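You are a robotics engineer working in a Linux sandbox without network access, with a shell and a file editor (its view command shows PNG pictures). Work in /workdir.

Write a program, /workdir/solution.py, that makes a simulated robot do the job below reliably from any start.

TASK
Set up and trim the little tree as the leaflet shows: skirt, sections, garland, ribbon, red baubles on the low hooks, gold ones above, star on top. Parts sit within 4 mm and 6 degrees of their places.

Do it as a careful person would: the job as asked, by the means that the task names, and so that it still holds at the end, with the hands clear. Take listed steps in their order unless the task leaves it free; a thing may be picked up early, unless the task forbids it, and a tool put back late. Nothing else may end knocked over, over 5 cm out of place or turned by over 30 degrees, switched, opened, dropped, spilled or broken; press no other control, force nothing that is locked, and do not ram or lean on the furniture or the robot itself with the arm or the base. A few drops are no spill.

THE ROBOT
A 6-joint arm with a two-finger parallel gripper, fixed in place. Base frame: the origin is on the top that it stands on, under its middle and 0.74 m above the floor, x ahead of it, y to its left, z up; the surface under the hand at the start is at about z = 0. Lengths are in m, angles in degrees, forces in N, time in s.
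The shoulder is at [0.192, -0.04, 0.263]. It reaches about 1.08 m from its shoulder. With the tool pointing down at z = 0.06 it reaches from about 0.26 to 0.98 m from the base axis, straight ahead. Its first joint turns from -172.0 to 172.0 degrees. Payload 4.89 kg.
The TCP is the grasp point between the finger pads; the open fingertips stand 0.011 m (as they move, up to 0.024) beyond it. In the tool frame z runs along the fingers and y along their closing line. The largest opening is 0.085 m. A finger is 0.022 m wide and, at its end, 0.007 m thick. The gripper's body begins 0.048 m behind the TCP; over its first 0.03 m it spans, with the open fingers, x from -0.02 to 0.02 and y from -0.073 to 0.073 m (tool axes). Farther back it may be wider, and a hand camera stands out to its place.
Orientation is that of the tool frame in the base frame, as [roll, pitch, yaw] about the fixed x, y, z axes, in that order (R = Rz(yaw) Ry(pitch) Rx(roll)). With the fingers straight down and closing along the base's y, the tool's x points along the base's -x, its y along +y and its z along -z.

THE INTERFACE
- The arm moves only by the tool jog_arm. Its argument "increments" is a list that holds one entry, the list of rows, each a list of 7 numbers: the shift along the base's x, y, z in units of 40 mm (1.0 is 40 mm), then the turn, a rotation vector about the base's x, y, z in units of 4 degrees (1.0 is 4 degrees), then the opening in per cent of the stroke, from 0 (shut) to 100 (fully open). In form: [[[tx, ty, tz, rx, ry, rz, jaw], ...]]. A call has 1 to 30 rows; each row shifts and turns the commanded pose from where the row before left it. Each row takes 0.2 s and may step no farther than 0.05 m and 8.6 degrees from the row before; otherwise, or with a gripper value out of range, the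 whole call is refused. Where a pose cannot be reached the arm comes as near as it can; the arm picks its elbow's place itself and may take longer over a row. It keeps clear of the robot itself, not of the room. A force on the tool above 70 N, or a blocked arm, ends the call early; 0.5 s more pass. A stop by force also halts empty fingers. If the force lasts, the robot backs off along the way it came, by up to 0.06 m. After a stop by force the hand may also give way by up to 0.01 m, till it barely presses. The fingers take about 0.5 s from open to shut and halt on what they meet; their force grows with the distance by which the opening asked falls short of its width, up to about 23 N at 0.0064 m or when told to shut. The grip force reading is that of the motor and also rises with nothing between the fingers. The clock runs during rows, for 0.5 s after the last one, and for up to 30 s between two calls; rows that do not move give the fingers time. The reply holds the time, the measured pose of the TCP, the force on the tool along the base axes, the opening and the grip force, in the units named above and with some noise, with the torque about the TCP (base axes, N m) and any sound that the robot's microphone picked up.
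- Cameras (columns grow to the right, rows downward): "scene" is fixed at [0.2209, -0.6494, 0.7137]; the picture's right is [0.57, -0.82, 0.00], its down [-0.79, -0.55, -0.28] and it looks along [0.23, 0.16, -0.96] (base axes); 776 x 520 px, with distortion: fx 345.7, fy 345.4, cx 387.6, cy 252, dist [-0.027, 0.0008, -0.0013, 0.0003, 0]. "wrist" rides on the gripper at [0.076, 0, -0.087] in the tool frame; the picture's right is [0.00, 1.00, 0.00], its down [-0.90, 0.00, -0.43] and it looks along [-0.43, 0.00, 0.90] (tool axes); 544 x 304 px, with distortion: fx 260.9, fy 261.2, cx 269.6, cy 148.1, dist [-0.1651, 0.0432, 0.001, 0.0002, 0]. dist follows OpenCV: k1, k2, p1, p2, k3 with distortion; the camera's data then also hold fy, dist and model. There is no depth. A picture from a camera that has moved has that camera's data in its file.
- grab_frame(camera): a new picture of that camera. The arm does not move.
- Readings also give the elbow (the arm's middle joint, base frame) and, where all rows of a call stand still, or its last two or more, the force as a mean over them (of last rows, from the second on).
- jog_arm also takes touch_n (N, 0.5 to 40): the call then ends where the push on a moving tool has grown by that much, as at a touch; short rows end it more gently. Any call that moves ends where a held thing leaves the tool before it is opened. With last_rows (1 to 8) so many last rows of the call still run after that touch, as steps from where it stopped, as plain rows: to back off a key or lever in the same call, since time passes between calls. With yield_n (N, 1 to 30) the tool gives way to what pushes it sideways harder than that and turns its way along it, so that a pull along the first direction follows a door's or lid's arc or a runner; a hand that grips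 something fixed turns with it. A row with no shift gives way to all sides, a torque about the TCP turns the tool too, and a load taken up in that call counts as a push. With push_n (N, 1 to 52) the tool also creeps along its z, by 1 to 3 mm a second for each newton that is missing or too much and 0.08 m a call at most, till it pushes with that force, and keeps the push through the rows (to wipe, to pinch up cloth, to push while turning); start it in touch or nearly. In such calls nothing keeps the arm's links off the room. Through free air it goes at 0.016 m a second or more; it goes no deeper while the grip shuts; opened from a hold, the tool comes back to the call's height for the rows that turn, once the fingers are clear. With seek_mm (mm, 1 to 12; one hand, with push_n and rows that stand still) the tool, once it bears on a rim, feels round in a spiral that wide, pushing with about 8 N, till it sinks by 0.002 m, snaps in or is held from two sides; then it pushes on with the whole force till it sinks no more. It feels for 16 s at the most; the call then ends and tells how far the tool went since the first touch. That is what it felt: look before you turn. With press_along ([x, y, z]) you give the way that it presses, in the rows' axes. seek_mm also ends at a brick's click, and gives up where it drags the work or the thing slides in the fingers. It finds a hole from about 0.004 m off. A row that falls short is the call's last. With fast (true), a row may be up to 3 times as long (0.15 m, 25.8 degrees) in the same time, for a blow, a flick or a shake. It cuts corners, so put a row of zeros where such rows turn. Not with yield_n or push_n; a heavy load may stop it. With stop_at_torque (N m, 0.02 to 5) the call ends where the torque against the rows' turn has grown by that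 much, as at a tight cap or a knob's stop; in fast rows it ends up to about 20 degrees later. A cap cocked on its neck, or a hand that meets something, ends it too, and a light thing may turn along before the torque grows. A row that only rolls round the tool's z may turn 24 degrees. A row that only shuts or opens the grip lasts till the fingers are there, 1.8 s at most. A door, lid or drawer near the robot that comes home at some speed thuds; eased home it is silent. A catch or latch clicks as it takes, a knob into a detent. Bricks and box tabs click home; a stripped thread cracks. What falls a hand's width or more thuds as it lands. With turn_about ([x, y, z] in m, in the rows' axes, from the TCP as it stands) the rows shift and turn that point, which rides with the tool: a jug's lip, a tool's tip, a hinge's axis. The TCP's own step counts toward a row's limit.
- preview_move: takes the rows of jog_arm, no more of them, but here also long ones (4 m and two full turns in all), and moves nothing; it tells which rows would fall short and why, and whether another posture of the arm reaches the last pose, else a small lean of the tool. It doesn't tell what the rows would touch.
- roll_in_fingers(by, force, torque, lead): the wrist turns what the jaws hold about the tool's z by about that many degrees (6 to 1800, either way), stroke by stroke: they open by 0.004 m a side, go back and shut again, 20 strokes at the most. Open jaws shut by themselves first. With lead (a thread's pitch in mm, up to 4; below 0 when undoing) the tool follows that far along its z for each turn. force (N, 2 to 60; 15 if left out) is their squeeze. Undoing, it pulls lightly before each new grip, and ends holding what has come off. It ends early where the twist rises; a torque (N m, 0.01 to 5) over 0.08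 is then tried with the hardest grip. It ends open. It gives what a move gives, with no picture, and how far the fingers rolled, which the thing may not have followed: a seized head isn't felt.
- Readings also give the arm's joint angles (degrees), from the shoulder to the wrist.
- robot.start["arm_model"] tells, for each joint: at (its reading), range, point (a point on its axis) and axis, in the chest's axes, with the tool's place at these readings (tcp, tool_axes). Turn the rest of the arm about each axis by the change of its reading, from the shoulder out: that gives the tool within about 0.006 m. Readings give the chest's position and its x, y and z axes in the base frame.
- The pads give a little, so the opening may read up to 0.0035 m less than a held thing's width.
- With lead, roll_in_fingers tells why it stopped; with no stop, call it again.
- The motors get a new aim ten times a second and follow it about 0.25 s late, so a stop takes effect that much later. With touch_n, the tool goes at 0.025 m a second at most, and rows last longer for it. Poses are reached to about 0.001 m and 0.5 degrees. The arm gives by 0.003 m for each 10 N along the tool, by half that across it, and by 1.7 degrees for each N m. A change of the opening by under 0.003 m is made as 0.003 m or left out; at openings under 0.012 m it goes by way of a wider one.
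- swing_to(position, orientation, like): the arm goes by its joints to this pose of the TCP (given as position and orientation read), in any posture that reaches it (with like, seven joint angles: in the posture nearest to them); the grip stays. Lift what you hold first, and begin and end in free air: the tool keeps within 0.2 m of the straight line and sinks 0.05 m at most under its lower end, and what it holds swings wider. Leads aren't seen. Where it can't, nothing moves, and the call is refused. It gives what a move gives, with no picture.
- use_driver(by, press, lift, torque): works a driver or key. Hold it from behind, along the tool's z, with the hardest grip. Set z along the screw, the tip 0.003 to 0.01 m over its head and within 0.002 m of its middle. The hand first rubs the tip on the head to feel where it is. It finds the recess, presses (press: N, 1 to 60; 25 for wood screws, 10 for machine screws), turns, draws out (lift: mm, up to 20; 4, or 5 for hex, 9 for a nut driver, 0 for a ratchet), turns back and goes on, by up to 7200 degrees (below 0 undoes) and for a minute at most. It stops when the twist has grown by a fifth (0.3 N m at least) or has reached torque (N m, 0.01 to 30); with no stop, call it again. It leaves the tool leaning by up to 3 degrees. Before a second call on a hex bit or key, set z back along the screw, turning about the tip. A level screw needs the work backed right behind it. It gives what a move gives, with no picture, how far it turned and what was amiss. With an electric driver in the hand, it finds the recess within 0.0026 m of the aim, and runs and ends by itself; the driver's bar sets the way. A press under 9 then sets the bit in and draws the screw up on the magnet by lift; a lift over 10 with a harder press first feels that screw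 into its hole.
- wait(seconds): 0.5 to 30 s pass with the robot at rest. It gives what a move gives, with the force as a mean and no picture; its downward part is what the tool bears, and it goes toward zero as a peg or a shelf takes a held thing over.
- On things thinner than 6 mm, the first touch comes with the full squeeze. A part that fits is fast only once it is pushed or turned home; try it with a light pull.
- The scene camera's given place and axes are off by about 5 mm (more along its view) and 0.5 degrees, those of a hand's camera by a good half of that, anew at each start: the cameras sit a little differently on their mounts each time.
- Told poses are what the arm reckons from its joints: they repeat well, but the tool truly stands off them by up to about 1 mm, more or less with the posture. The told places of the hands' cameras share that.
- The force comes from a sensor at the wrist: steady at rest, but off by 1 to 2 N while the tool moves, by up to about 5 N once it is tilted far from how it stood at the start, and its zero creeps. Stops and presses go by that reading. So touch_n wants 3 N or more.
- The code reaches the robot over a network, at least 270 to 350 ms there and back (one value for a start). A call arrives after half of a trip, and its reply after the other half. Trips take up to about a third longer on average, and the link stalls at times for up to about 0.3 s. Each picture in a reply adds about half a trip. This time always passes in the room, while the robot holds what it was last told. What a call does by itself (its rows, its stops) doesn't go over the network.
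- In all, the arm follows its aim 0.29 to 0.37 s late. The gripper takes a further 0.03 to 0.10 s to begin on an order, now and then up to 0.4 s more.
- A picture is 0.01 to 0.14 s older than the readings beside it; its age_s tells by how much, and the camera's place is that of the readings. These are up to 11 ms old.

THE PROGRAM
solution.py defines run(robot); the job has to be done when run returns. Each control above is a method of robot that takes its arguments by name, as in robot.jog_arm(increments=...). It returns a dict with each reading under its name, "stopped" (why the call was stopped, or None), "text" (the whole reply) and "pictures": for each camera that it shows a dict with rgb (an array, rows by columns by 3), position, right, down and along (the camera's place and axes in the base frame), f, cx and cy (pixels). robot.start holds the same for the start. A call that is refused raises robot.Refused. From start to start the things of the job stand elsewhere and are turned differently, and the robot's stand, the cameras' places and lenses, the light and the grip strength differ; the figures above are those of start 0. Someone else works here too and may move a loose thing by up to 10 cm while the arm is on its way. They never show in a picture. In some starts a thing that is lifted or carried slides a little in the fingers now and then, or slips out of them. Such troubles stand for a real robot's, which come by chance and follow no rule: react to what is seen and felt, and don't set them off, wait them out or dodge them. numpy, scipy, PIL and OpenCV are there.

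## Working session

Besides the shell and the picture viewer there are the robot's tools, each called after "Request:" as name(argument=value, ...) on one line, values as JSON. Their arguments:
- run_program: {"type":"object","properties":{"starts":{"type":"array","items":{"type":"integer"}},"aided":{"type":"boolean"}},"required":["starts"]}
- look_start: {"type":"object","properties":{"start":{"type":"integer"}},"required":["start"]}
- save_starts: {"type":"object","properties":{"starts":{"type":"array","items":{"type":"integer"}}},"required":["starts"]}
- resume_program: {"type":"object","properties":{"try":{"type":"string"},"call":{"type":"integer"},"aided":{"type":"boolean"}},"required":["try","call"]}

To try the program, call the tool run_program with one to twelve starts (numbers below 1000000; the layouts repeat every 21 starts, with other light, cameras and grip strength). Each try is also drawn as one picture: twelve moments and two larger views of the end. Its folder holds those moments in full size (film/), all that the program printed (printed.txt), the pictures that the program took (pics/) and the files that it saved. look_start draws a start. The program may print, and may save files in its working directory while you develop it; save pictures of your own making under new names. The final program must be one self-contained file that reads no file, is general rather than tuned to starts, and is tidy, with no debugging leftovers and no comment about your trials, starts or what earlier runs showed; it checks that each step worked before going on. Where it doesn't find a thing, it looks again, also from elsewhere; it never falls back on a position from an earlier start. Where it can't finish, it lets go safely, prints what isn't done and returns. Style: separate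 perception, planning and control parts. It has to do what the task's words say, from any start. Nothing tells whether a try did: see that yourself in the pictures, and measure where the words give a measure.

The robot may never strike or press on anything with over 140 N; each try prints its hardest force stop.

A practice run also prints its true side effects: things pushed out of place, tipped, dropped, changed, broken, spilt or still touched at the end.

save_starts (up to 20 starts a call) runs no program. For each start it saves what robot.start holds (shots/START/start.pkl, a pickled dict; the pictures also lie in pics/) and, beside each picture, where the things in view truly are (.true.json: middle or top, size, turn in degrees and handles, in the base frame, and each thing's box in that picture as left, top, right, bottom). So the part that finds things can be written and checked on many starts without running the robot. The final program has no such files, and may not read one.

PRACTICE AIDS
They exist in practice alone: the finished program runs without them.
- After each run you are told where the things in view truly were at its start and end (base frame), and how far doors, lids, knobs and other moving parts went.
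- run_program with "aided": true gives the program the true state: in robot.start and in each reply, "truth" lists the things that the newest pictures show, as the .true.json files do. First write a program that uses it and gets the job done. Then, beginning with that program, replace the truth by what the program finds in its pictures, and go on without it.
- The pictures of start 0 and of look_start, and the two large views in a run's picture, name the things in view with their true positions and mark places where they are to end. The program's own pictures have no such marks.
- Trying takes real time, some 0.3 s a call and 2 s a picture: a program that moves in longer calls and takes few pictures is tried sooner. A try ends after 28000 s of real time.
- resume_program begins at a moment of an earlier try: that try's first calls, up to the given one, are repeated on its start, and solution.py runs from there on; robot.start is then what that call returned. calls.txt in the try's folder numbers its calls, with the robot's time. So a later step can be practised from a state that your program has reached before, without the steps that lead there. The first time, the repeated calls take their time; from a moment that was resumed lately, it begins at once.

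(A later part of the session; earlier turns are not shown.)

```bash
cd /workdir && wc -l src/*.py && cat dev/mk.sh && cat dev/sum.sh && cat src/00_head.py src/10_geom.py src/20_view.py
```

```text
    18 src/00_head.py
   252 src/10_geom.py
   228 src/20_view.py
    79 src/22_outlines.py
   188 src/24_find.py
    37 src/26_leaflet.py
   149 src/28_scene.py
   286 src/30_plan.py
   257 src/35_grips.py
    96 src/40_arm.py
   267 src/50_worker.py
   204 src/55_job.py
  2061 total
#!/bin/bash
cd /workdir; cat src/*.py "$@" > solution.py; python3 -m py_compile solution.py
#!/bin/bash
# compact log summary
for d in "$@"; do echo "## $d"; grep -E "PRINT|NOTE|!!|Error|line [0-9]+|END|hanging|FINAL" $d/log.txt | sed -e 's/  */ /g' | cut -c1-150; done
"""Sets up and trims the little tree in the leaflet's order.

The file has four parts: the geometry of the robot and the kit, perception (wrist camera),
planning (reach and clearance) and control (the arm and the steps of the job).
Lengths are in metres and angles in degrees, in the base frame unless stated otherwise.
"""
from collections import Counter
from contextlib import suppress
from copy import copy
from dataclasses import dataclass, field, replace
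from functools import cache, reduce
from itertools import islice, product

import cv2
import numpy as np
from scipy import ndimage
from scipy.spatial.transform import Rotation, Slerp


# ======================================================================================
# Geometry
# ======================================================================================

UP = np.array([0.0, 0.0, 1.0])


def heading(angle):
    """Level unit vector(s) at this angle from the x axis."""
    a = np.radians(angle)
    return np.stack([np.cos(a), np.sin(a), np.zeros_like(a)], -1)


def bearing(v):
    return float(np.degrees(np.arctan2(v[1], v[0])))


def wrap(angle, period=360.0):
    return (angle + period / 2) % period - period / 2


def unit(v):
    return v / np.linalg.norm(v, axis=-1, keepdims=True)


def spin(angle):
    """Rotation about the vertical."""
    return np.column_stack([heading(angle), heading(angle + 90), UP])


def turn(vector):
    """Rotation given as a vector in degrees."""
    return Rotation.from_rotvec(vector, degrees=True).as_matrix()


@dataclass(frozen=True)
class Frame:
    """A rigid placement. A part's frame has its origin at its foot and z along its axis."""
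    p: np.ndarray
    R: np.ndarray = field(default_factory=lambda: np.eye(3))

    def __call__(self, points):
        return np.asarray(points, float) @ self.R.T + self.p

    def __matmul__(self, other):
        return Frame(self(other.p), self.R @ other.R)

    def inverse(self):
        return Frame(-self.R.T @ self.p, self.R.T)

    def shifted(self, by):
        return Frame(self.p + by, self.R)

    def raised(self, by):
        return self.shifted(by * UP)

    def backed(self, by):
        return self.shifted(-by * self.R[:, 2])

    @property
    def yaw(self):
        return bearing(self.R[:, 0])

    @property
    def tilt(self):
        return float(np.degrees(np.arccos(np.clip(self.R[2, 2], -1, 1))))

    @property
    def on_table(self):
        return self.tilt < 0.1 and abs(self.p[2]) < 2e-4


def upright(p, yaw=0.0):
    return Frame(np.array(p, float), spin(yaw))


def turned(R):
    return Frame(np.zeros(3), R)


def stacked(frames):
    return np.array([f.p for f in frames]), np.array([f.R for f in frames])


def all_round(count):
    """Directions spread evenly over the sphere."""
    k = np.arange(count)
    z = 1 - (2 * k + 1) / count
    return np.sqrt(1 - z * z)[:, None] * heading(137.5 * k) + z[:, None] * UP


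def hand_turns(yaw, lean, roll):
    return Rotation.from_euler("ZYX", np.stack([yaw, lean, roll + 180.0], -1), degrees=True).as_matrix()


def hand_pose(p, yaw, lean=0.0, roll=0.0):
    """The hand with its camera towards yaw. It leans to the camera's side if lean > 0; roll is about its x."""
    return Frame(np.array(p, float), hand_turns(yaw, lean, roll))


def hand_angles(pose):
    """Yaw, lean and roll as hand_pose takes them."""
    lean = float(np.degrees(np.arcsin(np.clip(-pose.R[2, 0], -1, 1))))
    rest = hand_pose(pose.p, pose.yaw, lean).R.T @ pose.R
    return pose.yaw, lean, float(np.degrees(np.arctan2(rest[2, 1], rest[1, 1])))


# --- The robot ---

SHOULDER = np.array([0.06, 0.0, 0.263])          # on the first joint's axis
UPPER_ARM, FOREARM, WRIST_OFFSET, WRIST_LINK, TOOL_LENGTH = 0.425, 0.392, 0.134, 0.1, 0.242
JOINT_LOW = np.array([-150.0, -90.0, 14.0, -60.0, 22.0, -171.0])
JOINT_HIGH = np.array([60.0, 105.0, 158.0, 265.0, 158.0, 171.0])
MAST = np.array([-0.0875, -0.1667])
STROKE = 0.085
CAMERA_AT = np.array([0.076, 0.0, -0.087])       # in the tool frame
CAMERA_LOOKS = np.array([-0.43, 0.0, 0.903])
CAMERA_SLANT = 25.5
WORK_LOW, WORK_HIGH = np.array([-0.1, -1.15]), np.array([0.7, 0.25])     # the part of the table top that is searched


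def fingertip(gap):
    """How far the fingertips stand beyond the TCP at this opening."""
    return float(np.sqrt(0.057 ** 2 - (gap / 2 - 0.0052) ** 2) - 0.0327)


def finger_blocks(gap):
    """The corners, in the tool frame, of blocks that cover what the wrist camera sees of the fingers."""
    g, tip = gap / 2, fingertip(gap)
    pad = [(x, g + y, tip - z) for x in (-0.011, 0.011) for y, z in ((0, 0), (0.007, 0), (0, 0.038), (0.014, 0.038), (0.013, 0.012))]
    knuckle = [(x, g + y, tip - z) for x in (-0.019, 0.019) for y, z in ((0.001, 0.038), (0.013, 0.036), (0.001, 0.052), (0.013, 0.052))]
    knuckle += [(x, y, -0.062) for x in (-0.019, 0.019) for y in (0.007, 0.02)]
    lever = [(x, y, z) for x in (-0.014, 0.014) for y, z in ((g + 0.007, tip - 0.037), (g + 0.029, tip - 0.041), (0.07, -0.066 - 0.25 * g), (g + 0.007, -0.07))]
    return [np.array(block) * [1, side, 1] for block in (pad, knuckle, lever) for side in (-1, 1)]


# --- The kit ---

@dataclass(frozen=True)
class Kind:
    """outline: strokes (r0, z0, r1, z1, half thickness) revolved about the part's axis."""
    outline: tuple
    seat: float = 0.0          # height of its foot on the finished tree
    sleeve: float = 0.0        # how far it slides on to the part below
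    middle: float = 0.0        # height of its middle
    period: float = 0.0        # the turn about its axis after which it looks the same; 0 if round
    hook: float = 0.0          # radius of the hooks' notches

    @property
    def radius(self):
        return max(max(r0, r1) + thick for r0, _, r1, _, thick in self.outline)


KINDS = {
    "stand": Kind(((0.048, 0.004, 0.015, 0.018, 0.004), (0, 0.02, 0, 0.06, 0.0095), (0, 0.06, 0, 0.088, 0.0063))),
    "skirt": Kind(((0.082, 0.002, 0.018, 0.024, 0.003), (0.014, 0.026, 0.014, 0.041, 0.003)), 0.001, 0.07, 0.012),
    "large": Kind(((0.012, 0.045, 0.104, 0.008, 0.007), (0, 0.005, 0, 0.064, 0.0097),
                   (0, 0.06, 0, 0.092, 0.0063)), 0.0705, 0.025, 0.02, 90.0, 0.120),
    "garland": Kind(((0.064, 0.005, 0.064, 0.005, 0.005),), 0.104, 0.0, 0.005),
    "middle": Kind(((0.012, 0.039, 0.079, 0.008, 0.007), (0, 0.005, 0, 0.058, 0.0097),
                    (0, 0.06, 0, 0.086, 0.0063)), 0.1447, 0.025, 0.02, 90.0, 0.095),
    "ribbon": Kind(((0.050, 0.001, 0.044, 0.017, 0.0015),), 0.174, 0.0, 0.009),
    "small": Kind(((0.008, 0.05, 0.052, 0.008, 0.007), (0, 0.005, 0, 0.099, 0.005)), 0.2125, 0.025, 0.02, 360 / 13),
    "red": Kind(((0, 0.014, 0, 0.014, 0.014),), middle=0.014, period=180.0),
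    "gold": Kind(((0, 0.014, 0, 0.014, 0.014),), middle=0.014, period=180.0),
    "star": Kind(((0, 0.009, 0, 0.02, 0.009), (0, 0.03, 0, 0.06, 0.006)), 0.294, 0.022, 0.048, 180.0),
}
SECTIONS, RINGS, BAUBLES = ("large", "middle", "small"), ("garland", "ribbon"), ("red", "gold")
TRINKETS = BAUBLES + ("star",)
TIER = {"red": "large", "gold": "middle"}
HOOK_NOTCH_Z, HOOK_TIP_OUT, HOOK_TIP_Z = 0.0042, 0.014, 0.0145
BALL_RADIUS, LOOP_Z, LOOP_RADIUS = 0.014, 0.044, 0.011
RIBBON_SLOPE = 22.0
RIBBON_INVERTED = Frame(0.018 * UP, turn([180, 0, 0]))
RING_RIM = {"garland": (0.069, 0.003), "ribbon": (0.0489, 0.007)}      # radius and height at which a fingertip can push it
STAR_CENTRE, STAR_RADIUS = 0.048, 0.030
STAR_LYING = Frame(np.array([0.0, 0.0, 0.009]), turn([94, 0, 0]))
TRAY_HALF = np.array([0.12, 0.048, 0.005])
POCKETS = [np.array([x, y, 0.006]) for y in (-0.023, 0.023) for x in (-0.092, -0.046, 0.0, 0.046)]      # red, then gold
TRAY_STAR = np.array([0.096, 0.0, 0.010])
LEAFLET_WIDTH, LEAFLET_HEIGHT, LEAFLET_LEAN = 0.42, 0.31, 30.0


@dataclass(eq=False)
class Part:
    name: str
    kind: str
    frame: Frame = None        # None while it is not known where it is
    seat: Frame = None         # its place in the tray's frame, while it is there
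    hook: int = None           # the hook that it hangs on
    fitted: bool = False
    astray: bool = False       # it may be some way off its frame, and lie in any way

    @property
    def shape(self):
        return KINDS[self.kind]

    @property
    def middle(self):
        return self.frame(self.shape.middle * UP)


def free_pockets(baubles):
    return [pocket for pocket in POCKETS if not any(np.allclose(part.seat.p, pocket) for part in baubles)]


@cache
def part_extras(kind):
    """Spheres round those features of a part that are not round about its axis."""
    shape = KINDS[kind]
    if shape.hook:
        wire = ((shape.hook - 0.008, 0.008), (shape.hook, HOOK_NOTCH_Z), (shape.hook + 0.011, 0.011))
        return [(*(r * heading(a) + z * UP), 0.003) for a in (0, 90, 180, 270) for r, z in wire]
    if kind in BAUBLES:
        return [(LOOP_RADIUS * np.cos(a), 0, LOOP_Z + LOOP_RADIUS * np.sin(a), 0.002) for a in np.arange(8) * np.pi / 4]
    if kind == "star":
        return [(r * np.sin(a), 0, STAR_CENTRE + r * np.cos(a), thick)
                for a in np.arange(5) * 2 * np.pi / 5 for r, thick in ((0.028, 0.002), (0.017, 0.005))]
    return []


@cache
def part_spheres(kind):
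    """Spheres in a part's own frame that cover it."""
    spheres = []
    for (r0, z0, r1, z1, thick), t in product(KINDS[kind].outline, (0.0, 0.5, 1.0)):
        r, z = r0 + t * (r1 - r0), z0 + t * (z1 - z0)
        spheres += [(*(r * heading(a) + z * UP), thick) for a in np.linspace(0, 360, 1 + int(r * 200), False)]
    return np.array(spheres + part_extras(kind))


class Relief:
    """The height of whatever is uppermost on the table."""
    CELL = 0.003

    def __init__(self, parts, tray):
        axes = [np.arange(low, high, self.CELL) for low, high in zip(WORK_LOW, WORK_HIGH)]
        points = np.stack(np.meshgrid(*axes, 0.0, indexing="ij"), -1)[:, :, 0]
        self.top = np.zeros(points.shape[:2])
        if tray is not None:
            self.top[np.all(np.abs(tray.inverse()(points)) < TRAY_HALF, -1)] = 2 * TRAY_HALF[2]
        for part in parts:
            r = np.linalg.norm((points - part.frame.p)[..., :2], axis=-1)
            for r0, z0, r1, z1, thick in part.shape.outline:
                t = np.clip((r - r0) / (r1 - r0), 0, 1) if r1 != r0 else 1.0
                height = (part.frame.p[2] + z0 + t * (z1 - z0) + thick) * (np.abs(r - r0 - t * (r1 - r0)) < thick + 0.002)
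                self.top = np.maximum(self.top, height)

    def __call__(self, points):
        cells = np.clip(np.round((points[..., :2] - WORK_LOW) / self.CELL).astype(int), 0, np.subtract(self.top.shape, 1))
        return self.top[cells[..., 0], cells[..., 1]]


# ======================================================================================
# Perception
# ======================================================================================

DARK, RED, GOLD = range(3)        # the colour cues of a picture


@dataclass
class Camera:
    """What is known of the wrist camera beyond its data: how it sits on its mount, and its colour cast."""
    mount: Frame = Frame(np.zeros(3))
    white: np.ndarray = None


@dataclass(frozen=True)
class Outline:
    """Points of a thing, in its own frame, at which pictures show an edge or a wire."""
    points: np.ndarray
    tangents: np.ndarray
    inward: np.ndarray     # towards the coloured side; zero where that is on the tangent's left
    blunt: np.ndarray      # sine of half the angle between the faces that meet there
    radius: np.ndarray     # of the rounded body about the point
    cue: np.ndarray
    wire: np.ndarray       # true where the body is seen as one thin line

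    def __add__(self, other):
        return Outline(*map(np.concatenate, zip(vars(self).values(), vars(other).values())))

    def __getitem__(self, which):
        return Outline(*(column[which] for column in vars(self).values()))

    def moved(self, frame):
        return replace(self, points=frame(self.points), tangents=self.tangents @ frame.R.T, inward=self.inward @ frame.R.T)


def edge(points, tangents, cue, radius=0.0, inward=np.zeros(3), blunt=0.0, wire=False):
    points, tangents, inward = np.broadcast_arrays(np.asarray(points, float), unit(np.asarray(tangents, float)), inward)
    inward = unit(inward - np.sum(inward * tangents, 1, keepdims=True) * tangents) if inward.any() else inward
    return Outline(points, tangents, inward, *(np.full(len(points), v) for v in (blunt, radius, cue, wire)))


def line(a, b, count, cue, **options):
    return edge(np.linspace(a, b, 2 * count + 1)[1::2], np.subtract(b, a), cue, **options)


def circle(r, z, count, cue, inward=(0.0, 0.0), **options):
    """A level circle; inward is given as radius and height."""
    around = np.linspace(0, 360, count, endpoint=False)
    return edge(r * heading(around) + z * UP, heading(around + 90), cue,
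                inward=inward[0] * heading(around) + inward[1] * UP, **options)


def both_sides(outline):
    return outline + replace(outline, tangents=-outline.tangents)


def ball(centre, radius, count, cue):
    return edge([centre], all_round(count), cue, radius)


def around(outline, count):
    """An outline repeated evenly about the vertical."""
    return reduce(Outline.__add__, [outline.moved(turned(spin(360 * k / count))) for k in range(count)])


class View:
    """One picture of the wrist camera."""
    CONTRAST = 0.1         # of a cue across an edge that counts as seen

    def __init__(self, picture, hand, gap, camera):
        self.data, self.hand, self.gap, self.camera = picture, hand, gap, camera
        self.told = Frame(np.array(picture["position"], float),
                          np.column_stack([picture[axis] for axis in ("right", "down", "along")]))
        self.rgb = cv2.GaussianBlur(picture["rgb"].astype(np.float32), (0, 0), 0.6)
        if camera.white is None:
            camera.white = self.table_colour()
        r, g, b = np.moveaxis(self.rgb / camera.white.astype(np.float32), 2, 0)
        gold = 1.4 * (np.minimum(1.5 * g - 0.5 * r, 2.2 * r - 1.2 * g) - b - 3) / (g + b + 45)
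        self.cues = np.stack([-0.5 * np.log(r + 60), (r - g) / (r + g + 30), np.maximum(gold, -0.05)])
        self.cues[:, self.finger_mask(gap)] = np.nan

    @property
    def eye(self):
        return self.told @ self.camera.mount

    def table_colour(self):
        """The hue of the pale, unclipped pixels, most of which show the table."""
        pixels = self.rgb.reshape(-1, 3)
        pale = pixels[(pixels.min(1) > 0.6 * pixels.max(1)) & (pixels.max(1) < 248) & (pixels.min(1) > 90)]
        return np.median(pale / pale.mean(1, keepdims=True), 0) if len(pale) > 500 else np.ones(3)

    def finger_mask(self, gap):
        mask = np.zeros(self.rgb.shape[:2], np.uint8)
        for corners in finger_blocks(gap):
            points = (self.eye.inverse() @ self.hand)(corners)
            cv2.fillConvexPoly(mask, cv2.convexHull(np.round(self.pixels(points)).astype(np.int32)), 1)
        return cv2.dilate(mask, np.ones((3, 3), np.uint8)) > 0

    def without(self, parts):
        """The same view with the balls of these baubles blanked out."""
        mask = np.zeros(self.rgb.shape[:2], np.uint8)
        for part in parts:
            points = self.eye.inverse()(part.middle + (BALL_RADIUS + 0.002) * all_round(60))
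            if points[:, 2].min() > 0.02:
                cv2.fillConvexPoly(mask, cv2.convexHull(np.round(self.pixels(points)).astype(np.int32)), 1)
        view = copy(self)
        view.cues = np.where(mask, np.nan, self.cues)
        return view

    def pixels(self, points):
        """Where points, given in the camera's frame, appear."""
        data = self.data
        k1, k2, p1, p2, k3 = data.get("dist", np.zeros(5))
        depth = np.maximum(points[..., 2], 1e-3)
        x, y = points[..., 0] / depth, points[..., 1] / depth
        r2 = np.minimum(x * x + y * y, 3.0)
        scale = 1 + r2 * (k1 + r2 * (k2 + r2 * k3))
        u = x * scale + 2 * p1 * x * y + p2 * (r2 + 2 * x * x)
        v = y * scale + 2 * p2 * x * y + p1 * (r2 + 2 * y * y)
        return np.stack([data["f"] * u + data["cx"], data.get("fy", data["f"]) * v + data["cy"]], -1)

    def rays(self, pixels):
        """The directions, in the base frame, in which these pixels look."""
        points = np.column_stack([np.zeros((len(pixels), 2)), np.ones(len(pixels))])
        for _ in range(20):
            points[:, :2] += (pixels - self.pixels(points)) / self.data["f"]
        return unit(points) @ self.eye.R.T

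    def sample(self, cue, pixels):
        """Cue values at these pixels; NaN outside the picture and on the fingers."""
        where = [np.broadcast_to(cue, pixels.shape[:-1]), pixels[..., 1], pixels[..., 0]]
        return ndimage.map_coordinates(self.cues, where, order=1, cval=np.nan)

    def contour(self, outline, p, R):
        """For placements in the camera's frame: the contour's points, their pixels, and the outward pixels per metre."""
        back = np.swapaxes(R, -1, -2)
        points = outline.points @ back + p[..., None, :]
        out = np.cross(outline.tangents @ back, points)
        out /= np.linalg.norm(out, axis=-1, keepdims=True) + 1e-12
        facing = np.sum(out * (outline.inward @ back), -1)
        out[facing > 0] *= -1
        points = points + out * np.where(outline.wire, 0, outline.radius)[:, None]
        pixels = self.pixels(points)
        outward = (self.pixels(points + 1e-4 * out) - pixels) / 1e-4 + 1e-9
        pixels[np.abs(facing) < outline.blunt] = -1e4
        return points, pixels, outward

    def contrast(self, outline, pixels, outward, span, shifts=np.zeros(1)):
        """How well the picture shows each point, compared across span pixels, at these shifts outwards."""
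        normals = unit(outward)[..., None, :]
        centres = pixels[..., None, :] + shifts[:, None] * normals
        half_width = (np.linalg.norm(outward, axis=-1) * outline.radius * outline.wire)[..., None]
        across = (half_width + np.asarray(span)[..., None])[..., None] * normals
        inner, outer = (self.sample(outline.cue[:, None], centres + side * across) for side in (-1, 1))
        if not outline.wire.any():
            return inner - outer
        ridge = self.sample(outline.cue[:, None], centres) - np.maximum(inner, outer)
        return np.where(outline.wire[:, None], ridge / np.clip(half_width / 2.5, 0.3, 1), inner - outer)

    def scores(self, outline, p, R, slack):
        """For many placements that may be off by slack: the summed likeness of the points in view, and their number."""
        eye = self.eye
        _, pixels, outward = self.contour(outline, (p - eye.p) @ eye.R, eye.R.T @ R)
        contrast = self.contrast(outline, pixels, outward, 1.5 + slack * np.linalg.norm(outward, axis=-1))[..., 0]
        return np.nansum(np.clip(contrast / (2 * self.CONTRAST), -0.5, 1), -1), np.isfinite(contrast).sum(-1)

    def edges(self, outline, frame, reach):
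        """Seeks each point's edge across the contour of a thing placed in the camera's frame, within reach pixels."""
        points, pixels, outward = self.contour(outline, frame.p, frame.R)
        shifts = np.arange(-1.5 * reach - 1, 1.5 * reach + 1.1, 0.5)
        contrast = self.contrast(outline, pixels, outward, 1.5, shifts)
        in_view = np.isfinite(contrast[:, np.abs(shifts) <= 1.5]).all(1)
        before, peak, after = contrast[:, :-2], contrast[:, 1:-1], contrast[:, 2:]
        merit = np.where((peak > before) & (peak >= after), peak, 0) * np.exp(-0.5 * (shifts[1:-1] / reach) ** 2)
        best = np.arange(len(points)), merit.argmax(1)
        found = in_view & (merit[best] > 0)
        before, peak, after = before[best][found], peak[best][found], after[best][found]
        shift = shifts[1:-1][best[1]][found] + 0.25 * (after - before) / (2 * peak - before - after)
        normals = unit(outward[found])
        return Edges(frame.inverse()(points[found]), pixels[found] + shift[:, None] * normals, normals,
                     np.tanh(np.maximum(peak / self.CONTRAST - 0.3, 0) / 1.5),
                     (np.eye(3)[outline.cue] * ~outline.wire[:, None])[found], int(in_view.sum()))


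@dataclass(frozen=True)
class Edges:
    points: np.ndarray     # in the thing's frame
    pixels: np.ndarray     # where their edges were found
    normals: np.ndarray
    weights: np.ndarray
    bleeds: np.ndarray     # marks the cue whose bleeding across edges shifts them
    sought: int


def adjust(sightings, placements, doubt, reach, start=0.0):
    """Fits outlines to pictures.

    sightings are pairs of view and outline; placements(x) gives the frame of each in its camera.
    doubt tells how far each unknown may be from zero. Returns the unknowns, and for each sighting
    how many points were found in their places and how many were in view.
    """
    n, bleeding = len(doubt), 0.5
    x = np.append(start / doubt, np.zeros(3))

    def misses(x):
        return np.concatenate([np.sum((view.pixels(frame(e.points)) - e.pixels) * e.normals, 1) + e.bleeds @ x[n:] * bleeding
                               for (view, _), frame, e in zip(sightings, placements(x[:n] * doubt), edges)])

    for reach in np.append(np.geomspace(max(reach, 1.5), 1.5, 4), 1.5):
        edges = [view.edges(outline, frame, reach) for (view, outline), frame in zip(sightings, placements(x[:n] * doubt))]
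        miss, strength = misses(x), np.concatenate([e.weights for e in edges])
        slope = np.column_stack([(misses(x + 0.01 * axis) - miss) / 0.01 for axis in np.eye(len(x))])
        step = np.zeros(len(x))
        for scale in np.geomspace(reach, reach / 3, 5):
            weight = 2 * strength / (1 + ((miss + slope @ step) / scale) ** 2) ** 2
            normal = slope.T @ (weight[:, None] * slope) + np.eye(len(x))
            step = -np.linalg.solve(normal, slope.T @ (weight * miss) + x)
        x = x + step
    hits = np.split(strength * (np.abs(miss + slope @ step) < 1.2), np.cumsum([len(e.weights) for e in edges])[:-1])
    counts = np.array([(hit.sum(), e.sought) for hit, e in zip(hits, edges)])
    return x[:n] * doubt, counts


def nudge(x):
    """A small displacement: three shifts and three turns."""
    return Frame(np.array(x[:3], float), turn(x[3:]))
```

```bash
cd /workdir && cat src/22_outlines.py src/24_find.py
```

```text
def hook_outline(shape):
    notch = np.array([shape.hook, 0, HOOK_NOTCH_Z])
    ends = notch + [-0.012, 0, 0.0042], np.array([shape.hook + HOOK_TIP_OUT, 0, HOOK_TIP_Z])
    return line(ends[0], notch, 5, GOLD, radius=0.0013, wire=True) + line(notch, ends[1], 7, GOLD, radius=0.0013, wire=True)


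def loop_outline():
    loop = circle(LOOP_RADIUS, 0.0, 32, GOLD, radius=0.0008, wire=True).moved(Frame(LOOP_Z * UP, turn([90, 0, 0])))
    return loop[loop.points[:, 2] > 0.035]


def star_outline():
    """Five points with a ridge on either face, on a sleeve."""
    tip, corner, bulge = np.array([STAR_RADIUS, 0, 0]), 0.0143 * heading(36.0), 0.006 * UP
    point = line(tip, corner, 4, GOLD, inward=-tip, blunt=0.45) + line(tip, bulge, 4, GOLD, inward=-tip, blunt=0.85)
    point += point.moved(turned(turn([180, 0, 0])))
    upright_star = Frame(STAR_CENTRE * UP, turn([0, -90, 0]) @ turn([90, 0, 0]))
    sleeve = both_sides(line(0.002 * UP, 0.021 * UP, 5, GOLD, radius=0.009)) + circle(0.009, 0.0, 16, GOLD, (-1, 1), blunt=0.707)
    return around(point, 5).moved(upright_star) + sleeve


def tray_sides():
    """The tray's four sides, each with its upper and lower edge."""
    corners = TRAY_HALF * np.array([(1, 1, 1), (-1, 1, 1), (-1, -1, 1), (1, -1, 1), (1, 1, 1)])
    sides = [line(a + level * UP, b + level * UP, int(np.linalg.norm(b - a) / 0.014), GOLD,
                  inward=-unit((a + b) * [1, 1, 0]) - np.sign(level) * UP, blunt=0.707)
             for a, b in zip(corners, corners[1:]) for level in (-TRAY_HALF[2], TRAY_HALF[2])]
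    return reduce(Outline.__add__, sides)


@cache
def outline_of(kind):
    """The outline by which a thing is measured."""
    if kind == "stand":
        return circle(0.0518, 0.005, 60, DARK, (-1, 0))
    if kind == "skirt":
        return (circle(0.064, 0.0115, 60, DARK, (-1, -0.3), blunt=0.2) + circle(0.0852, 0.003, 40, RED, (-1, 0.4), blunt=0.2)
                + circle(0.0115, 0.044, 20, DARK, (-1, 0)))
    if kind == "garland":
        return both_sides(circle(0.064, 0.005, 47, RED, radius=0.0043))
    if kind == "ribbon":
        return (circle(0.0507, 0.0003, 50, GOLD, (-0.37, 0.93), radius=0.0009)
                + circle(0.0441, 0.0174, 50, GOLD, (0.37, -0.93), radius=0.0009))
    if kind == "small":
        tip = np.array([0.0537, 0, 0.0095])
        return around(edge([tip], heading(np.array([55.0, 90, 125])), DARK, 0.0061)
                      + both_sides(line(tip, tip - [0.002, 0, 0], 2, DARK, radius=0.0044)), 13)
    if kind in SECTIONS:
        return around(hook_outline(KINDS[kind]), 4)
    if kind in BAUBLES:
        return ball_outline(kind) + loop_outline()
    return star_outline()


def ball_outline(kind, count=40):
    return ball(BALL_RADIUS * UP, BALL_RADIUS, count, RED if kind == "red" else GOLD)


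def tray_outline(baubles):
    """The tray with these baubles in their pockets and the other pockets empty."""
    empty = circle(0.0096, 0.0096 - POCKETS[0][2], 16, DARK, (-1, 0))
    return reduce(Outline.__add__, [empty.moved(Frame(pocket)) for pocket in free_pockets(baubles)]
                  + [bulk_of(part.kind).moved(part.seat) for part in baubles], tray_sides())


@cache
def bulk_of(kind):
    """A rougher outline by which a thing is sought."""
    if kind in SECTIONS:
        return circle({"large": 0.098, "middle": 0.074, "small": 0.047}[kind], 0.012, 37, DARK, (-1, 0))
    if kind == "garland":
        return circle(0.064, 0.005, 31, RED, radius=0.005, wire=True)
    if kind == "ribbon":
        return circle(0.048, 0.009, 31, GOLD, radius=0.006, wire=True)
    if kind in BAUBLES:
        return ball_outline(kind, 16)
    return (tray_sides() if kind == "tray" else outline_of(kind))[::2]


@dataclass(frozen=True)
class Fix:
    """Where a thing was measured, and how well."""
    frame: Frame
    hits: float            # points of its outline found in their places
    sought: float          # points in view

    @property
    def share(self):
        return self.hits / max(self.sought, 1)


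def best_of(fixes):
    return max(fixes, key=lambda fix: fix.hits / (fix.sought + 20), default=None)


def doubts(x, y, z, about_x, about_y, about_z):
    """How far a placement may be off: shifts in millimetres and turns in degrees."""
    return np.maximum([x / 1000, y / 1000, z / 1000, about_x, about_y, about_z], 1e-6)


def likeness(views, outline, p, R, slack):
    """For many placements, how like the outline the pictures are there (1 at most)."""
    total, seen = np.zeros(len(p)), np.zeros(len(p))
    for view in views:
        pixels = view.pixels(view.eye.inverse()(p))
        near = np.flatnonzero(np.all(np.abs(pixels / view.rgb.shape[1::-1] - 0.5) < 0.75, 1))
        for chunk in np.array_split(near, 1 + len(near) // 2000):
            score, count = view.scores(outline, p[chunk], R[chunk], slack)
            total[chunk] += score
            seen[chunk] += count
    return total / (seen + 0.25 * len(outline.points))


def measure(views, outline, guess, doubt, pivot=None, draws=400):
    """Fits an outline near a guess that may be off by doubt, along and about the axes of the pivot."""
    pivot = pivot or guess
    local = pivot.inverse() @ guess
    trials = np.random.default_rng(0).normal(size=(draws, 6))
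    turns = turn(trials[:, 3:] * doubt[3:])
    merit = likeness(views, outline, pivot(trials[:, :3] * doubt[:3] + turns @ local.p), pivot.R @ turns @ local.R, 0.001)
    merit -= 0.004 * np.sum(trials ** 2, 1)
    fixes = []
    for start in [np.zeros(6), *trials[np.argsort(-merit)[:3]] * doubt]:
        x, counts = adjust([(view, outline) for view in views],
                           lambda x: [view.eye.inverse() @ pivot @ nudge(x) @ local for view in views], doubt, 4, start)
        hits, sought = counts.sum(0)
        fixes.append((hits - 0.5 * np.sum((x / doubt) ** 2), Fix(pivot @ nudge(x) @ local, hits, sought)))
    return max(fixes, key=lambda item: item[0])[1]


def table_grid(centre, radius, step):
    """Points at the height of the centre."""
    axis = np.arange(-radius, radius + step / 2, step)
    offsets = np.stack(np.meshgrid(axis, axis, 0.0), -1).reshape(-1, 3)
    points = centre + offsets[np.linalg.norm(offsets, axis=1) <= radius]
    return points[np.all((points[:, :2] > WORK_LOW) & (points[:, :2] < WORK_HIGH), 1)]


def placements(points, frames):
    """Each of the frames set at each of the points."""
    p, R = stacked(frames)
    return (points[None] + p[:, None]).reshape(-1, 3), np.repeat(R, len(points), 0)


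def peaks(views, outline, p, R, slack, count):
    """Those of many placements, apart from each other, at which the pictures are most like an outline."""
    merit, found = likeness(views, outline, p, R, slack), []
    while len(found) < count and merit.max(initial=0) > 0.15:
        k = merit.argmax()
        found.append(Frame(p[k], R[k]))
        merit[(np.linalg.norm(p - p[k], axis=1) < 4 * slack) & (np.sum(R * R[k], (1, 2)) > 2.5)] = 0
    return found


def best_turn(views, outline, frame, angles, radius):
    """The turn about its own axis, and the shift across it, at which a thing looks most like the pictures."""
    p, R = placements(table_grid(np.zeros(3), radius, 0.0025), [turned(spin(angle)) for angle in angles])
    return (peaks(views, outline, frame(p), frame.R @ R, 0.001, 1) + [frame])[0]


def find_tray(views, outline, centre, radius):
    fixes, poses = [], [turned(spin(yaw)) for yaw in range(0, 180, 10)]
    for frame in peaks(views, bulk_of("tray"), *placements(table_grid(centre, radius, 0.012), poses), 0.012, 3):
        frame = measure(views, bulk_of("tray"), frame, doubts(4, 4, 0, 0, 0, 5), draws=100).frame
        fixes.append(measure(views, outline, best_turn(views, outline, frame, (0, 180), 0.005), doubts(2, 2, 0, 0, 0, 2), draws=100))
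    return best_of(fixes)


def close_in(views, kind, frame, loose):
    """Measures a round part that has been roughly found. If loose, its height and tilt are in doubt too."""
    outline, period = outline_of(kind), KINDS[kind].period
    frame = measure(views, bulk_of(kind), frame, doubts(4, 4, 5 * loose, 5 * loose, 5 * loose, 0), draws=100 + 300 * loose).frame
    if period:
        frame = best_turn(views, outline, frame, np.arange(0, period, 1.5), 0.0125)
    return measure(views, outline, frame, doubts(2, 2, 3 * loose, 3 * loose, 3 * loose, 2 * bool(period)), draws=100 + 300 * loose)


def find_level(views, kind, points):
    """The best match for a round part that stands level on one of these points."""
    frames = peaks(views, bulk_of(kind), *placements(points, [turned(np.eye(3))]), 0.006, 4)
    return best_of([close_in(views, kind, frame, False) for frame in frames])


def find_propped(views, kind, points, relief):
    """The best match for a round part that lies on other things, tilted so that its middle is as low as it can be."""
    body, middle = part_spheres(kind), KINDS[kind].middle * UP
    tilts = turn([np.zeros(3)] + [tilt * heading(way) for tilt in (4, 9, 15, 22, 29, 36) for way in range(0, 360, 20)])
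    heights = []
    for R in tilts:
        offsets = (body[:, :3] - middle) @ R.T
        heights.append((relief(points[:, None] + offsets) + body[:, 3] - offsets[:, 2]).max(1))
    R = tilts[np.argmin(heights, 0)]
    p = points + np.min(heights, 0)[:, None] * UP - R @ middle
    return best_of([close_in(views, kind, frame, True) for frame in peaks(views, bulk_of(kind), p, R, 0.007, 4)])


def coloured_points(views, cue, points, lowest, relief):
    """Those points above the given ones, from lowest to just over the relief, that show a colour wherever they are in view."""
    points = (points + np.arange(lowest, 0.26, 0.007)[:, None, None] * UP).reshape(-1, 3)
    points = points[points[:, 2] < relief(points) + lowest + 0.012]
    values = np.array([view.sample(cue, view.pixels(view.eye.inverse()(points))) for view in views])
    return points[np.any(values > 0.08, 0) & (np.sum(values < 0.03, 0) <= np.sum(values > 0.08, 0))]


def find_star(views, points, relief):
    """The best match for the star where it has fallen."""
    outline, centre = outline_of("star"), STAR_CENTRE * UP
    poses = [turned(spin(yaw)) @ STAR_LYING.shifted(-STAR_LYING(centre)) for yaw in range(0, 360, 12)]
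    points = coloured_points(views, GOLD, points, STAR_LYING(centre)[2], relief)
    fixes = []
    for frame in peaks(views, bulk_of("star"), *placements(points, poses), 0.003, 8):
        for doubt in (doubts(3, 3, 3, 10, 10, 6), doubts(1, 1, 1.5, 4, 4, 2)):
            fix = measure(views, outline, frame, doubt, Frame(frame(centre)))
            frame = fix.frame
        fixes.append(fix)
    return best_of(fixes)


def find_ball(views, kind, points, relief):
    """The best match for a bauble's ball, whichever way its loop points."""
    outline = ball_outline(kind)
    points = coloured_points(views, outline.cue[0], points, BALL_RADIUS, relief)
    frames = peaks(views, bulk_of(kind), *placements(points, [Frame(-BALL_RADIUS * UP)]), 0.004, 5)
    return best_of([measure(views, outline, frame, doubts(3, 3, 4, 0, 0, 0), draws=150) for frame in frames])


def find_loop(views, centre):
    """How the bauble whose ball is at this point is turned."""
    axes = all_round(3000)
    axes = axes[centre[2] + 0.04 * axes[:, 2] > -0.003]
    across = unit(np.cross(axes, UP))
    R = np.concatenate([np.stack([across, np.cross(axes, across), axes], -1) @ spin(angle) for angle in range(0, 180, 12)])
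    frames = peaks(views, loop_outline(), centre - BALL_RADIUS * R[:, :, 2], R, 0.001, 6)
    return best_of([measure(views, loop_outline(), f, doubts(0.5, 0.5, 0.5, 3, 3, 8), Frame(centre, f.R)) for f in frames])


def support(views, outline, frame):
    """How well the pictures bear out an outline in a given place."""
    _, counts = adjust([(view, outline) for view in views], lambda _: [view.eye.inverse() @ frame for view in views], np.ones(0), 1.5)
    return Fix(frame, *counts.sum(0))


def measure_held(view, kind, held, wider=1.0):
    """Where a part sits in the hand, given where it sat. It can slide and turn only as the pads allow."""
    part, closing = view.hand @ held, view.hand.R[:, 1]
    across = unit(np.cross(closing, part.R[:, 2]))
    pivot = Frame(view.hand([0, 0, fingertip(view.gap) - 0.005]), np.column_stack([across, closing, np.cross(across, closing)]))
    if kind in BAUBLES:
        pivot, doubt = Frame(part(BALL_RADIUS * UP), pivot.R), doubts(1.4, 0.4, 1.4, 4, 4, 3)
    else:
        doubt = doubts(1.5, 0.7, 1.5, 2, 5, 2) if kind in RINGS else doubts(1.5, 0.5, 1.5, 0.7, 3, 0.7 if kind == "star" else 3)
    fix = measure([view], outline_of(kind), part, doubt * [wider, 1, wider, 1, wider, 1], pivot, int(400 * wider ** 2))
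    return replace(fix, frame=view.hand.inverse() @ fix.frame)


def measure_hanging(view, kind, hung):
    """How a bauble hangs on its hook. It can lean to either side of the wire and hardly any other way."""
    return measure([view], outline_of(kind), hung, doubts(3, 1.2, 1, 1, 3, 3), hung.raised(BALL_RADIUS))


def measure_section(views, kind, frame):
    """A section on the tree, where it is free to turn."""
    outline = outline_of(kind)
    guess = best_turn(views, outline, frame, np.arange(-45, 45, 0.75), 0.0)
    return max((measure(views, outline, start, doubts(1.5, 1.5, 0.7, 0, 0, 1.5)) for start in (frame, guess)), key=lambda fix: fix.hits)
```

```bash
cd /workdir && cat src/26_leaflet.py src/28_scene.py
```

```text
def matched_points(first, second):
    """Points in space of the marks that two pictures both show."""
    sift, rays = cv2.SIFT_create(contrastThreshold=0.02), []
    features = [sift.detectAndCompute(view.data["rgb"][..., 1].copy(), np.isfinite(view.cues[0]).astype(np.uint8))
                for view in (first, second)]
    if min(len(spots) for spots, _ in features) < 2:
        return np.zeros((0, 3))
    pairs = [best for best, other in cv2.BFMatcher().knnMatch(features[0][1], features[1][1], k=2)
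             if best.distance < 0.8 * other.distance]
    for view, (spots, _), which in zip((first, second), features, ("queryIdx", "trainIdx")):
        rays.append(view.rays(np.array([spots[getattr(pair, which)].pt for pair in pairs]).reshape(-1, 2)))
    base, normal = second.eye.p - first.eye.p, np.cross(*rays)
    squares = np.sum(normal ** 2, 1) + 1e-12
    along = np.sum(np.cross(base, rays[1]) * normal, 1) / squares
    sound = (np.abs(normal @ base) < 0.002 * np.sqrt(squares)) & (along > 0.1) & (squares > 0.01)
    return (first.eye.p + along[:, None] * rays[0])[sound]


def find_leaflet(views):
    """The middle of the leaflet's lower edge, with x the way that it faces; None if its print is not seen."""
    points = np.vstack([matched_points(a, b) for a, b in zip(views, views[1:])])
    points = points[(points[:, 2] > 0.012) & (points[:, 2] < LEAFLET_HEIGHT)]
    best = []
    for yaw in np.arange(-180, 180, 1.0):
        feet = points @ heading(yaw) + points[:, 2] * np.tan(np.radians(LEAFLET_LEAN))
        together = np.abs(feet[:, None] - feet) < 0.004
        if len(feet) and together.sum(1).max() > len(best):
            best, facing = np.flatnonzero(together[together.sum(1).argmax()]), yaw
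            foot = feet[best].mean()
    if len(best) < 25:
        return None
    ends = np.sort(points[best] @ heading(facing + 90))[[1, -2]]
    if np.ptp(ends) < 0.75 * LEAFLET_WIDTH:
        return None
    return upright(foot * heading(facing) + ends.mean() * heading(facing + 90), facing)


LEAST_SHARE = {"stand": 0.45, "skirt": 0.4, "large": 0.15, "middle": 0.15, "small": 0.16, "garland": 0.35,
               "ribbon": 0.2, "tray": 0.25, "red": 0.25, "gold": 0.25, "star": 0.1,
               "ball": 0.5, "loop": 0.25, "fallen star": 0.3}
EVERYWHERE = np.append(WORK_LOW + WORK_HIGH, 0) / 2, np.linalg.norm(WORK_HIGH - WORK_LOW) / 2      # centre and radius


def convincing(fix, what):
    return fix is not None and fix.hits > 4 and fix.share > LEAST_SHARE[what]


def calibrate(sightings):
    """Fits the camera's seat on its mount to round parts, each given with views from several sides.

    Moves the parts to where they were measured, and returns the least share of any view of the first one.
    """
    pairs = [(view, k, part) for k, (part, views) in enumerate(sightings) for view in views]

    def frames(x):
        shifts = x[6:].reshape(-1, 2) @ np.eye(2, 3)
        return [part.frame.shifted(shift) for (part, _), shift in zip(sightings, shifts)]

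    doubt = np.append(doubts(3, 3, 3, 0.5, 0.5, 0.5), [0.004] * 2 * len(sightings))
    x, counts = adjust([(view, outline_of(part.kind)) for view, _, part in pairs],
                       lambda x: [(view.told @ nudge(x[:6])).inverse() @ frames(x)[k] for view, k, _ in pairs], doubt, 6)
    pairs[0][0].camera.mount = nudge(x[:6])
    for (part, _), frame in zip(sightings, frames(x)):
        part.frame = frame
    return min(hits / max(sought, 1) for hits, sought in counts[:len(sightings[0][1])])


class Scene:
    """Where the things of the job are, as far as the pictures have shown."""

    def __init__(self):
        self.parts = {kind: Part(kind + " section" * (kind in SECTIONS), kind)
                      for kind in ("skirt", "stand") + SECTIONS + RINGS}
        for k, pocket in enumerate(POCKETS):
            kind = BAUBLES[k // 4]
            self.parts[f"{kind} {k % 4 + 1}"] = Part(f"{kind} bauble {k % 4 + 1}", kind, seat=Frame(pocket))
        self.parts["star"] = Part("star", "star", seat=Frame(TRAY_STAR))
        self.tray = self.leaflet = None
        self.places = []       # where parts have stood, and so there is table top

    def of_kind(self, *kinds):
        return [part for part in self.parts.values() if part.kind in kinds]

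    def others(self, part):
        return [other for other in self.parts.values() if other is not part and other.frame is not None]

    @property
    def in_pockets(self):
        return [part for part in self.of_kind(*BAUBLES) if part.seat is not None]

    def accept(self, part, fix, what=None):
        """Takes a fix for the place of a part if it is convincing, and tells whether it was."""
        if convincing(fix, what or part.kind):
            part.frame, part.astray = fix.frame, False
            return True
        return False

    def spot_level(self, part, views, centre, radius):
        """Seeks a round part that stands on the table. Tells whether it was found."""
        points = table_grid(centre * [1, 1, 0], radius, 0.006)
        for other in self.others(part):
            if other.frame.p[2] < 0.05 and not other.fitted:
                points = points[np.linalg.norm((points - other.frame.p)[:, :2], axis=1) > 0.8 * other.shape.radius]
        unmoved = part.frame and close_in(views, part.kind, part.frame, False)
        return self.accept(part, best_of(filter(None, [unmoved, find_level(views, part.kind, points)])))

    def spot_kit(self, views):
        """Seeks the loose parts, which stand on the table, and the tray. Tells whether all of them are known now."""
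        for part in self.parts.values():
            if not part.fitted and part.kind not in TRINKETS:
                self.spot_level(part, views, *(EVERYWHERE if part.frame is None else (part.frame.p, 0.03)))
        self.spot_tray(views, *EVERYWHERE)
        return all(part.frame is not None for part in self.parts.values())

    def spot_fallen(self, part, views, centre, radius, closely=False):
        """Seeks a part that may lie in any way, also on other things. Tells whether it was found.

        Which way a bauble's loop points is made out only in views taken closely.
        """
        points = table_grid(centre * [1, 1, 0], radius, 0.004 if part.kind in TRINKETS else 0.006)
        relief = Relief(self.others(part), self.tray)
        views = [view.without(other for other in self.others(part) if other.kind in BAUBLES) for view in views]
        if part.kind in BAUBLES:
            if not self.accept(part, find_ball(views, part.kind, points, relief), "ball"):
                return False
            part.astray = True
            return not closely or np.linalg.norm(part.middle - centre) > 0.02 or self.accept(part, find_loop(views, part.middle), "loop")
        if part.kind == "star":
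            return self.accept(part, find_star(views, points, relief), "fallen star")
        level = find_level(views, part.kind, points)
        fixes = [find_propped(views, part.kind, points, relief)] if radius < 0.3 else []
        if level:
            fixes += [replace(level, hits=1.2 * level.hits), close_in(views, part.kind, level.frame, True)]
        if level and part.kind == "ribbon":
            fixes.append(close_in(views, part.kind, level.frame @ RIBBON_INVERTED, False))
        return self.accept(part, best_of(filter(None, fixes)))

    def spot_tray(self, views, centre, radius):
        """Seeks the tray, which tells where the parts in it are. Tells whether it was found."""
        outline = tray_outline(self.in_pockets)
        fix = self.tray and measure(views, outline, self.tray, doubts(3, 3, 0, 0, 0, 2))
        if not convincing(fix, "tray"):
            fix = find_tray(views, outline, centre * [1, 1, 0], radius)
        if convincing(fix, "tray"):
            self.tray = fix.frame
            for part in self.parts.values():
                if part.seat is not None:
                    part.frame = self.tray @ part.seat
        return convincing(fix, "tray")

    def spot_tree(self, view, slack):
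        """Seeks the tree by its widest part. If it has been moved by more than slack, notes it and tells so."""
        tree = [part for part in self.parts.values() if part.fitted]
        widest = max(tree, key=lambda part: part.shape.radius)
        fix = best_of(filter(None, [close_in([view], widest.kind, widest.frame, False),
                                    find_level([view], widest.kind, table_grid(widest.frame.p, 0.13, 0.006))]))
        shift = (fix.frame.p - self.parts["stand"].frame.p) * [1, 1, 0]
        if not convincing(fix, widest.kind) or np.linalg.norm(shift) < slack:
            return False
        for part in tree:
            part.frame = part.frame.shifted(shift)
        return True

    def refine(self, part, views):
        """Measures a resting part where it is taken to be. Tells whether it is there."""
        pivot, turning = Frame(part.middle, part.frame.R), 2 * bool(part.shape.period)
        if part.kind in BAUBLES:
            doubt = doubts(1, 1, 0.7, 3, 3, 4)
        elif part.seat is not None:
            doubt = doubts(0.7, 0.7, 0, 0, 0, 2)
        elif part.frame.on_table:
            doubt = doubts(2, 2, 0, 0, 0, turning)
        else:
            doubt = doubts(1.5, 1.5, 1.5, 2, 2, turning)
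        return self.accept(part, measure(views, outline_of(part.kind), part.frame, doubt, pivot))

    def confirm(self, part, *views):
        """Measures a part that should be in its place on the tree. Tells whether it is there."""
        if part.kind in BAUBLES:
            return self.accept(part, measure_hanging(*views, part.kind, part.frame))
        if part.shape.hook:
            return self.accept(part, measure_section(views, part.kind, part.frame))
        doubt = doubts(4, 4, 1, 2, 2, 0) if part.kind in RINGS else doubts(1.5, 1.5, 1, 0, 0, 3 * bool(part.shape.period))
        return self.accept(part, measure(views, outline_of(part.kind), part.frame, doubt))
```

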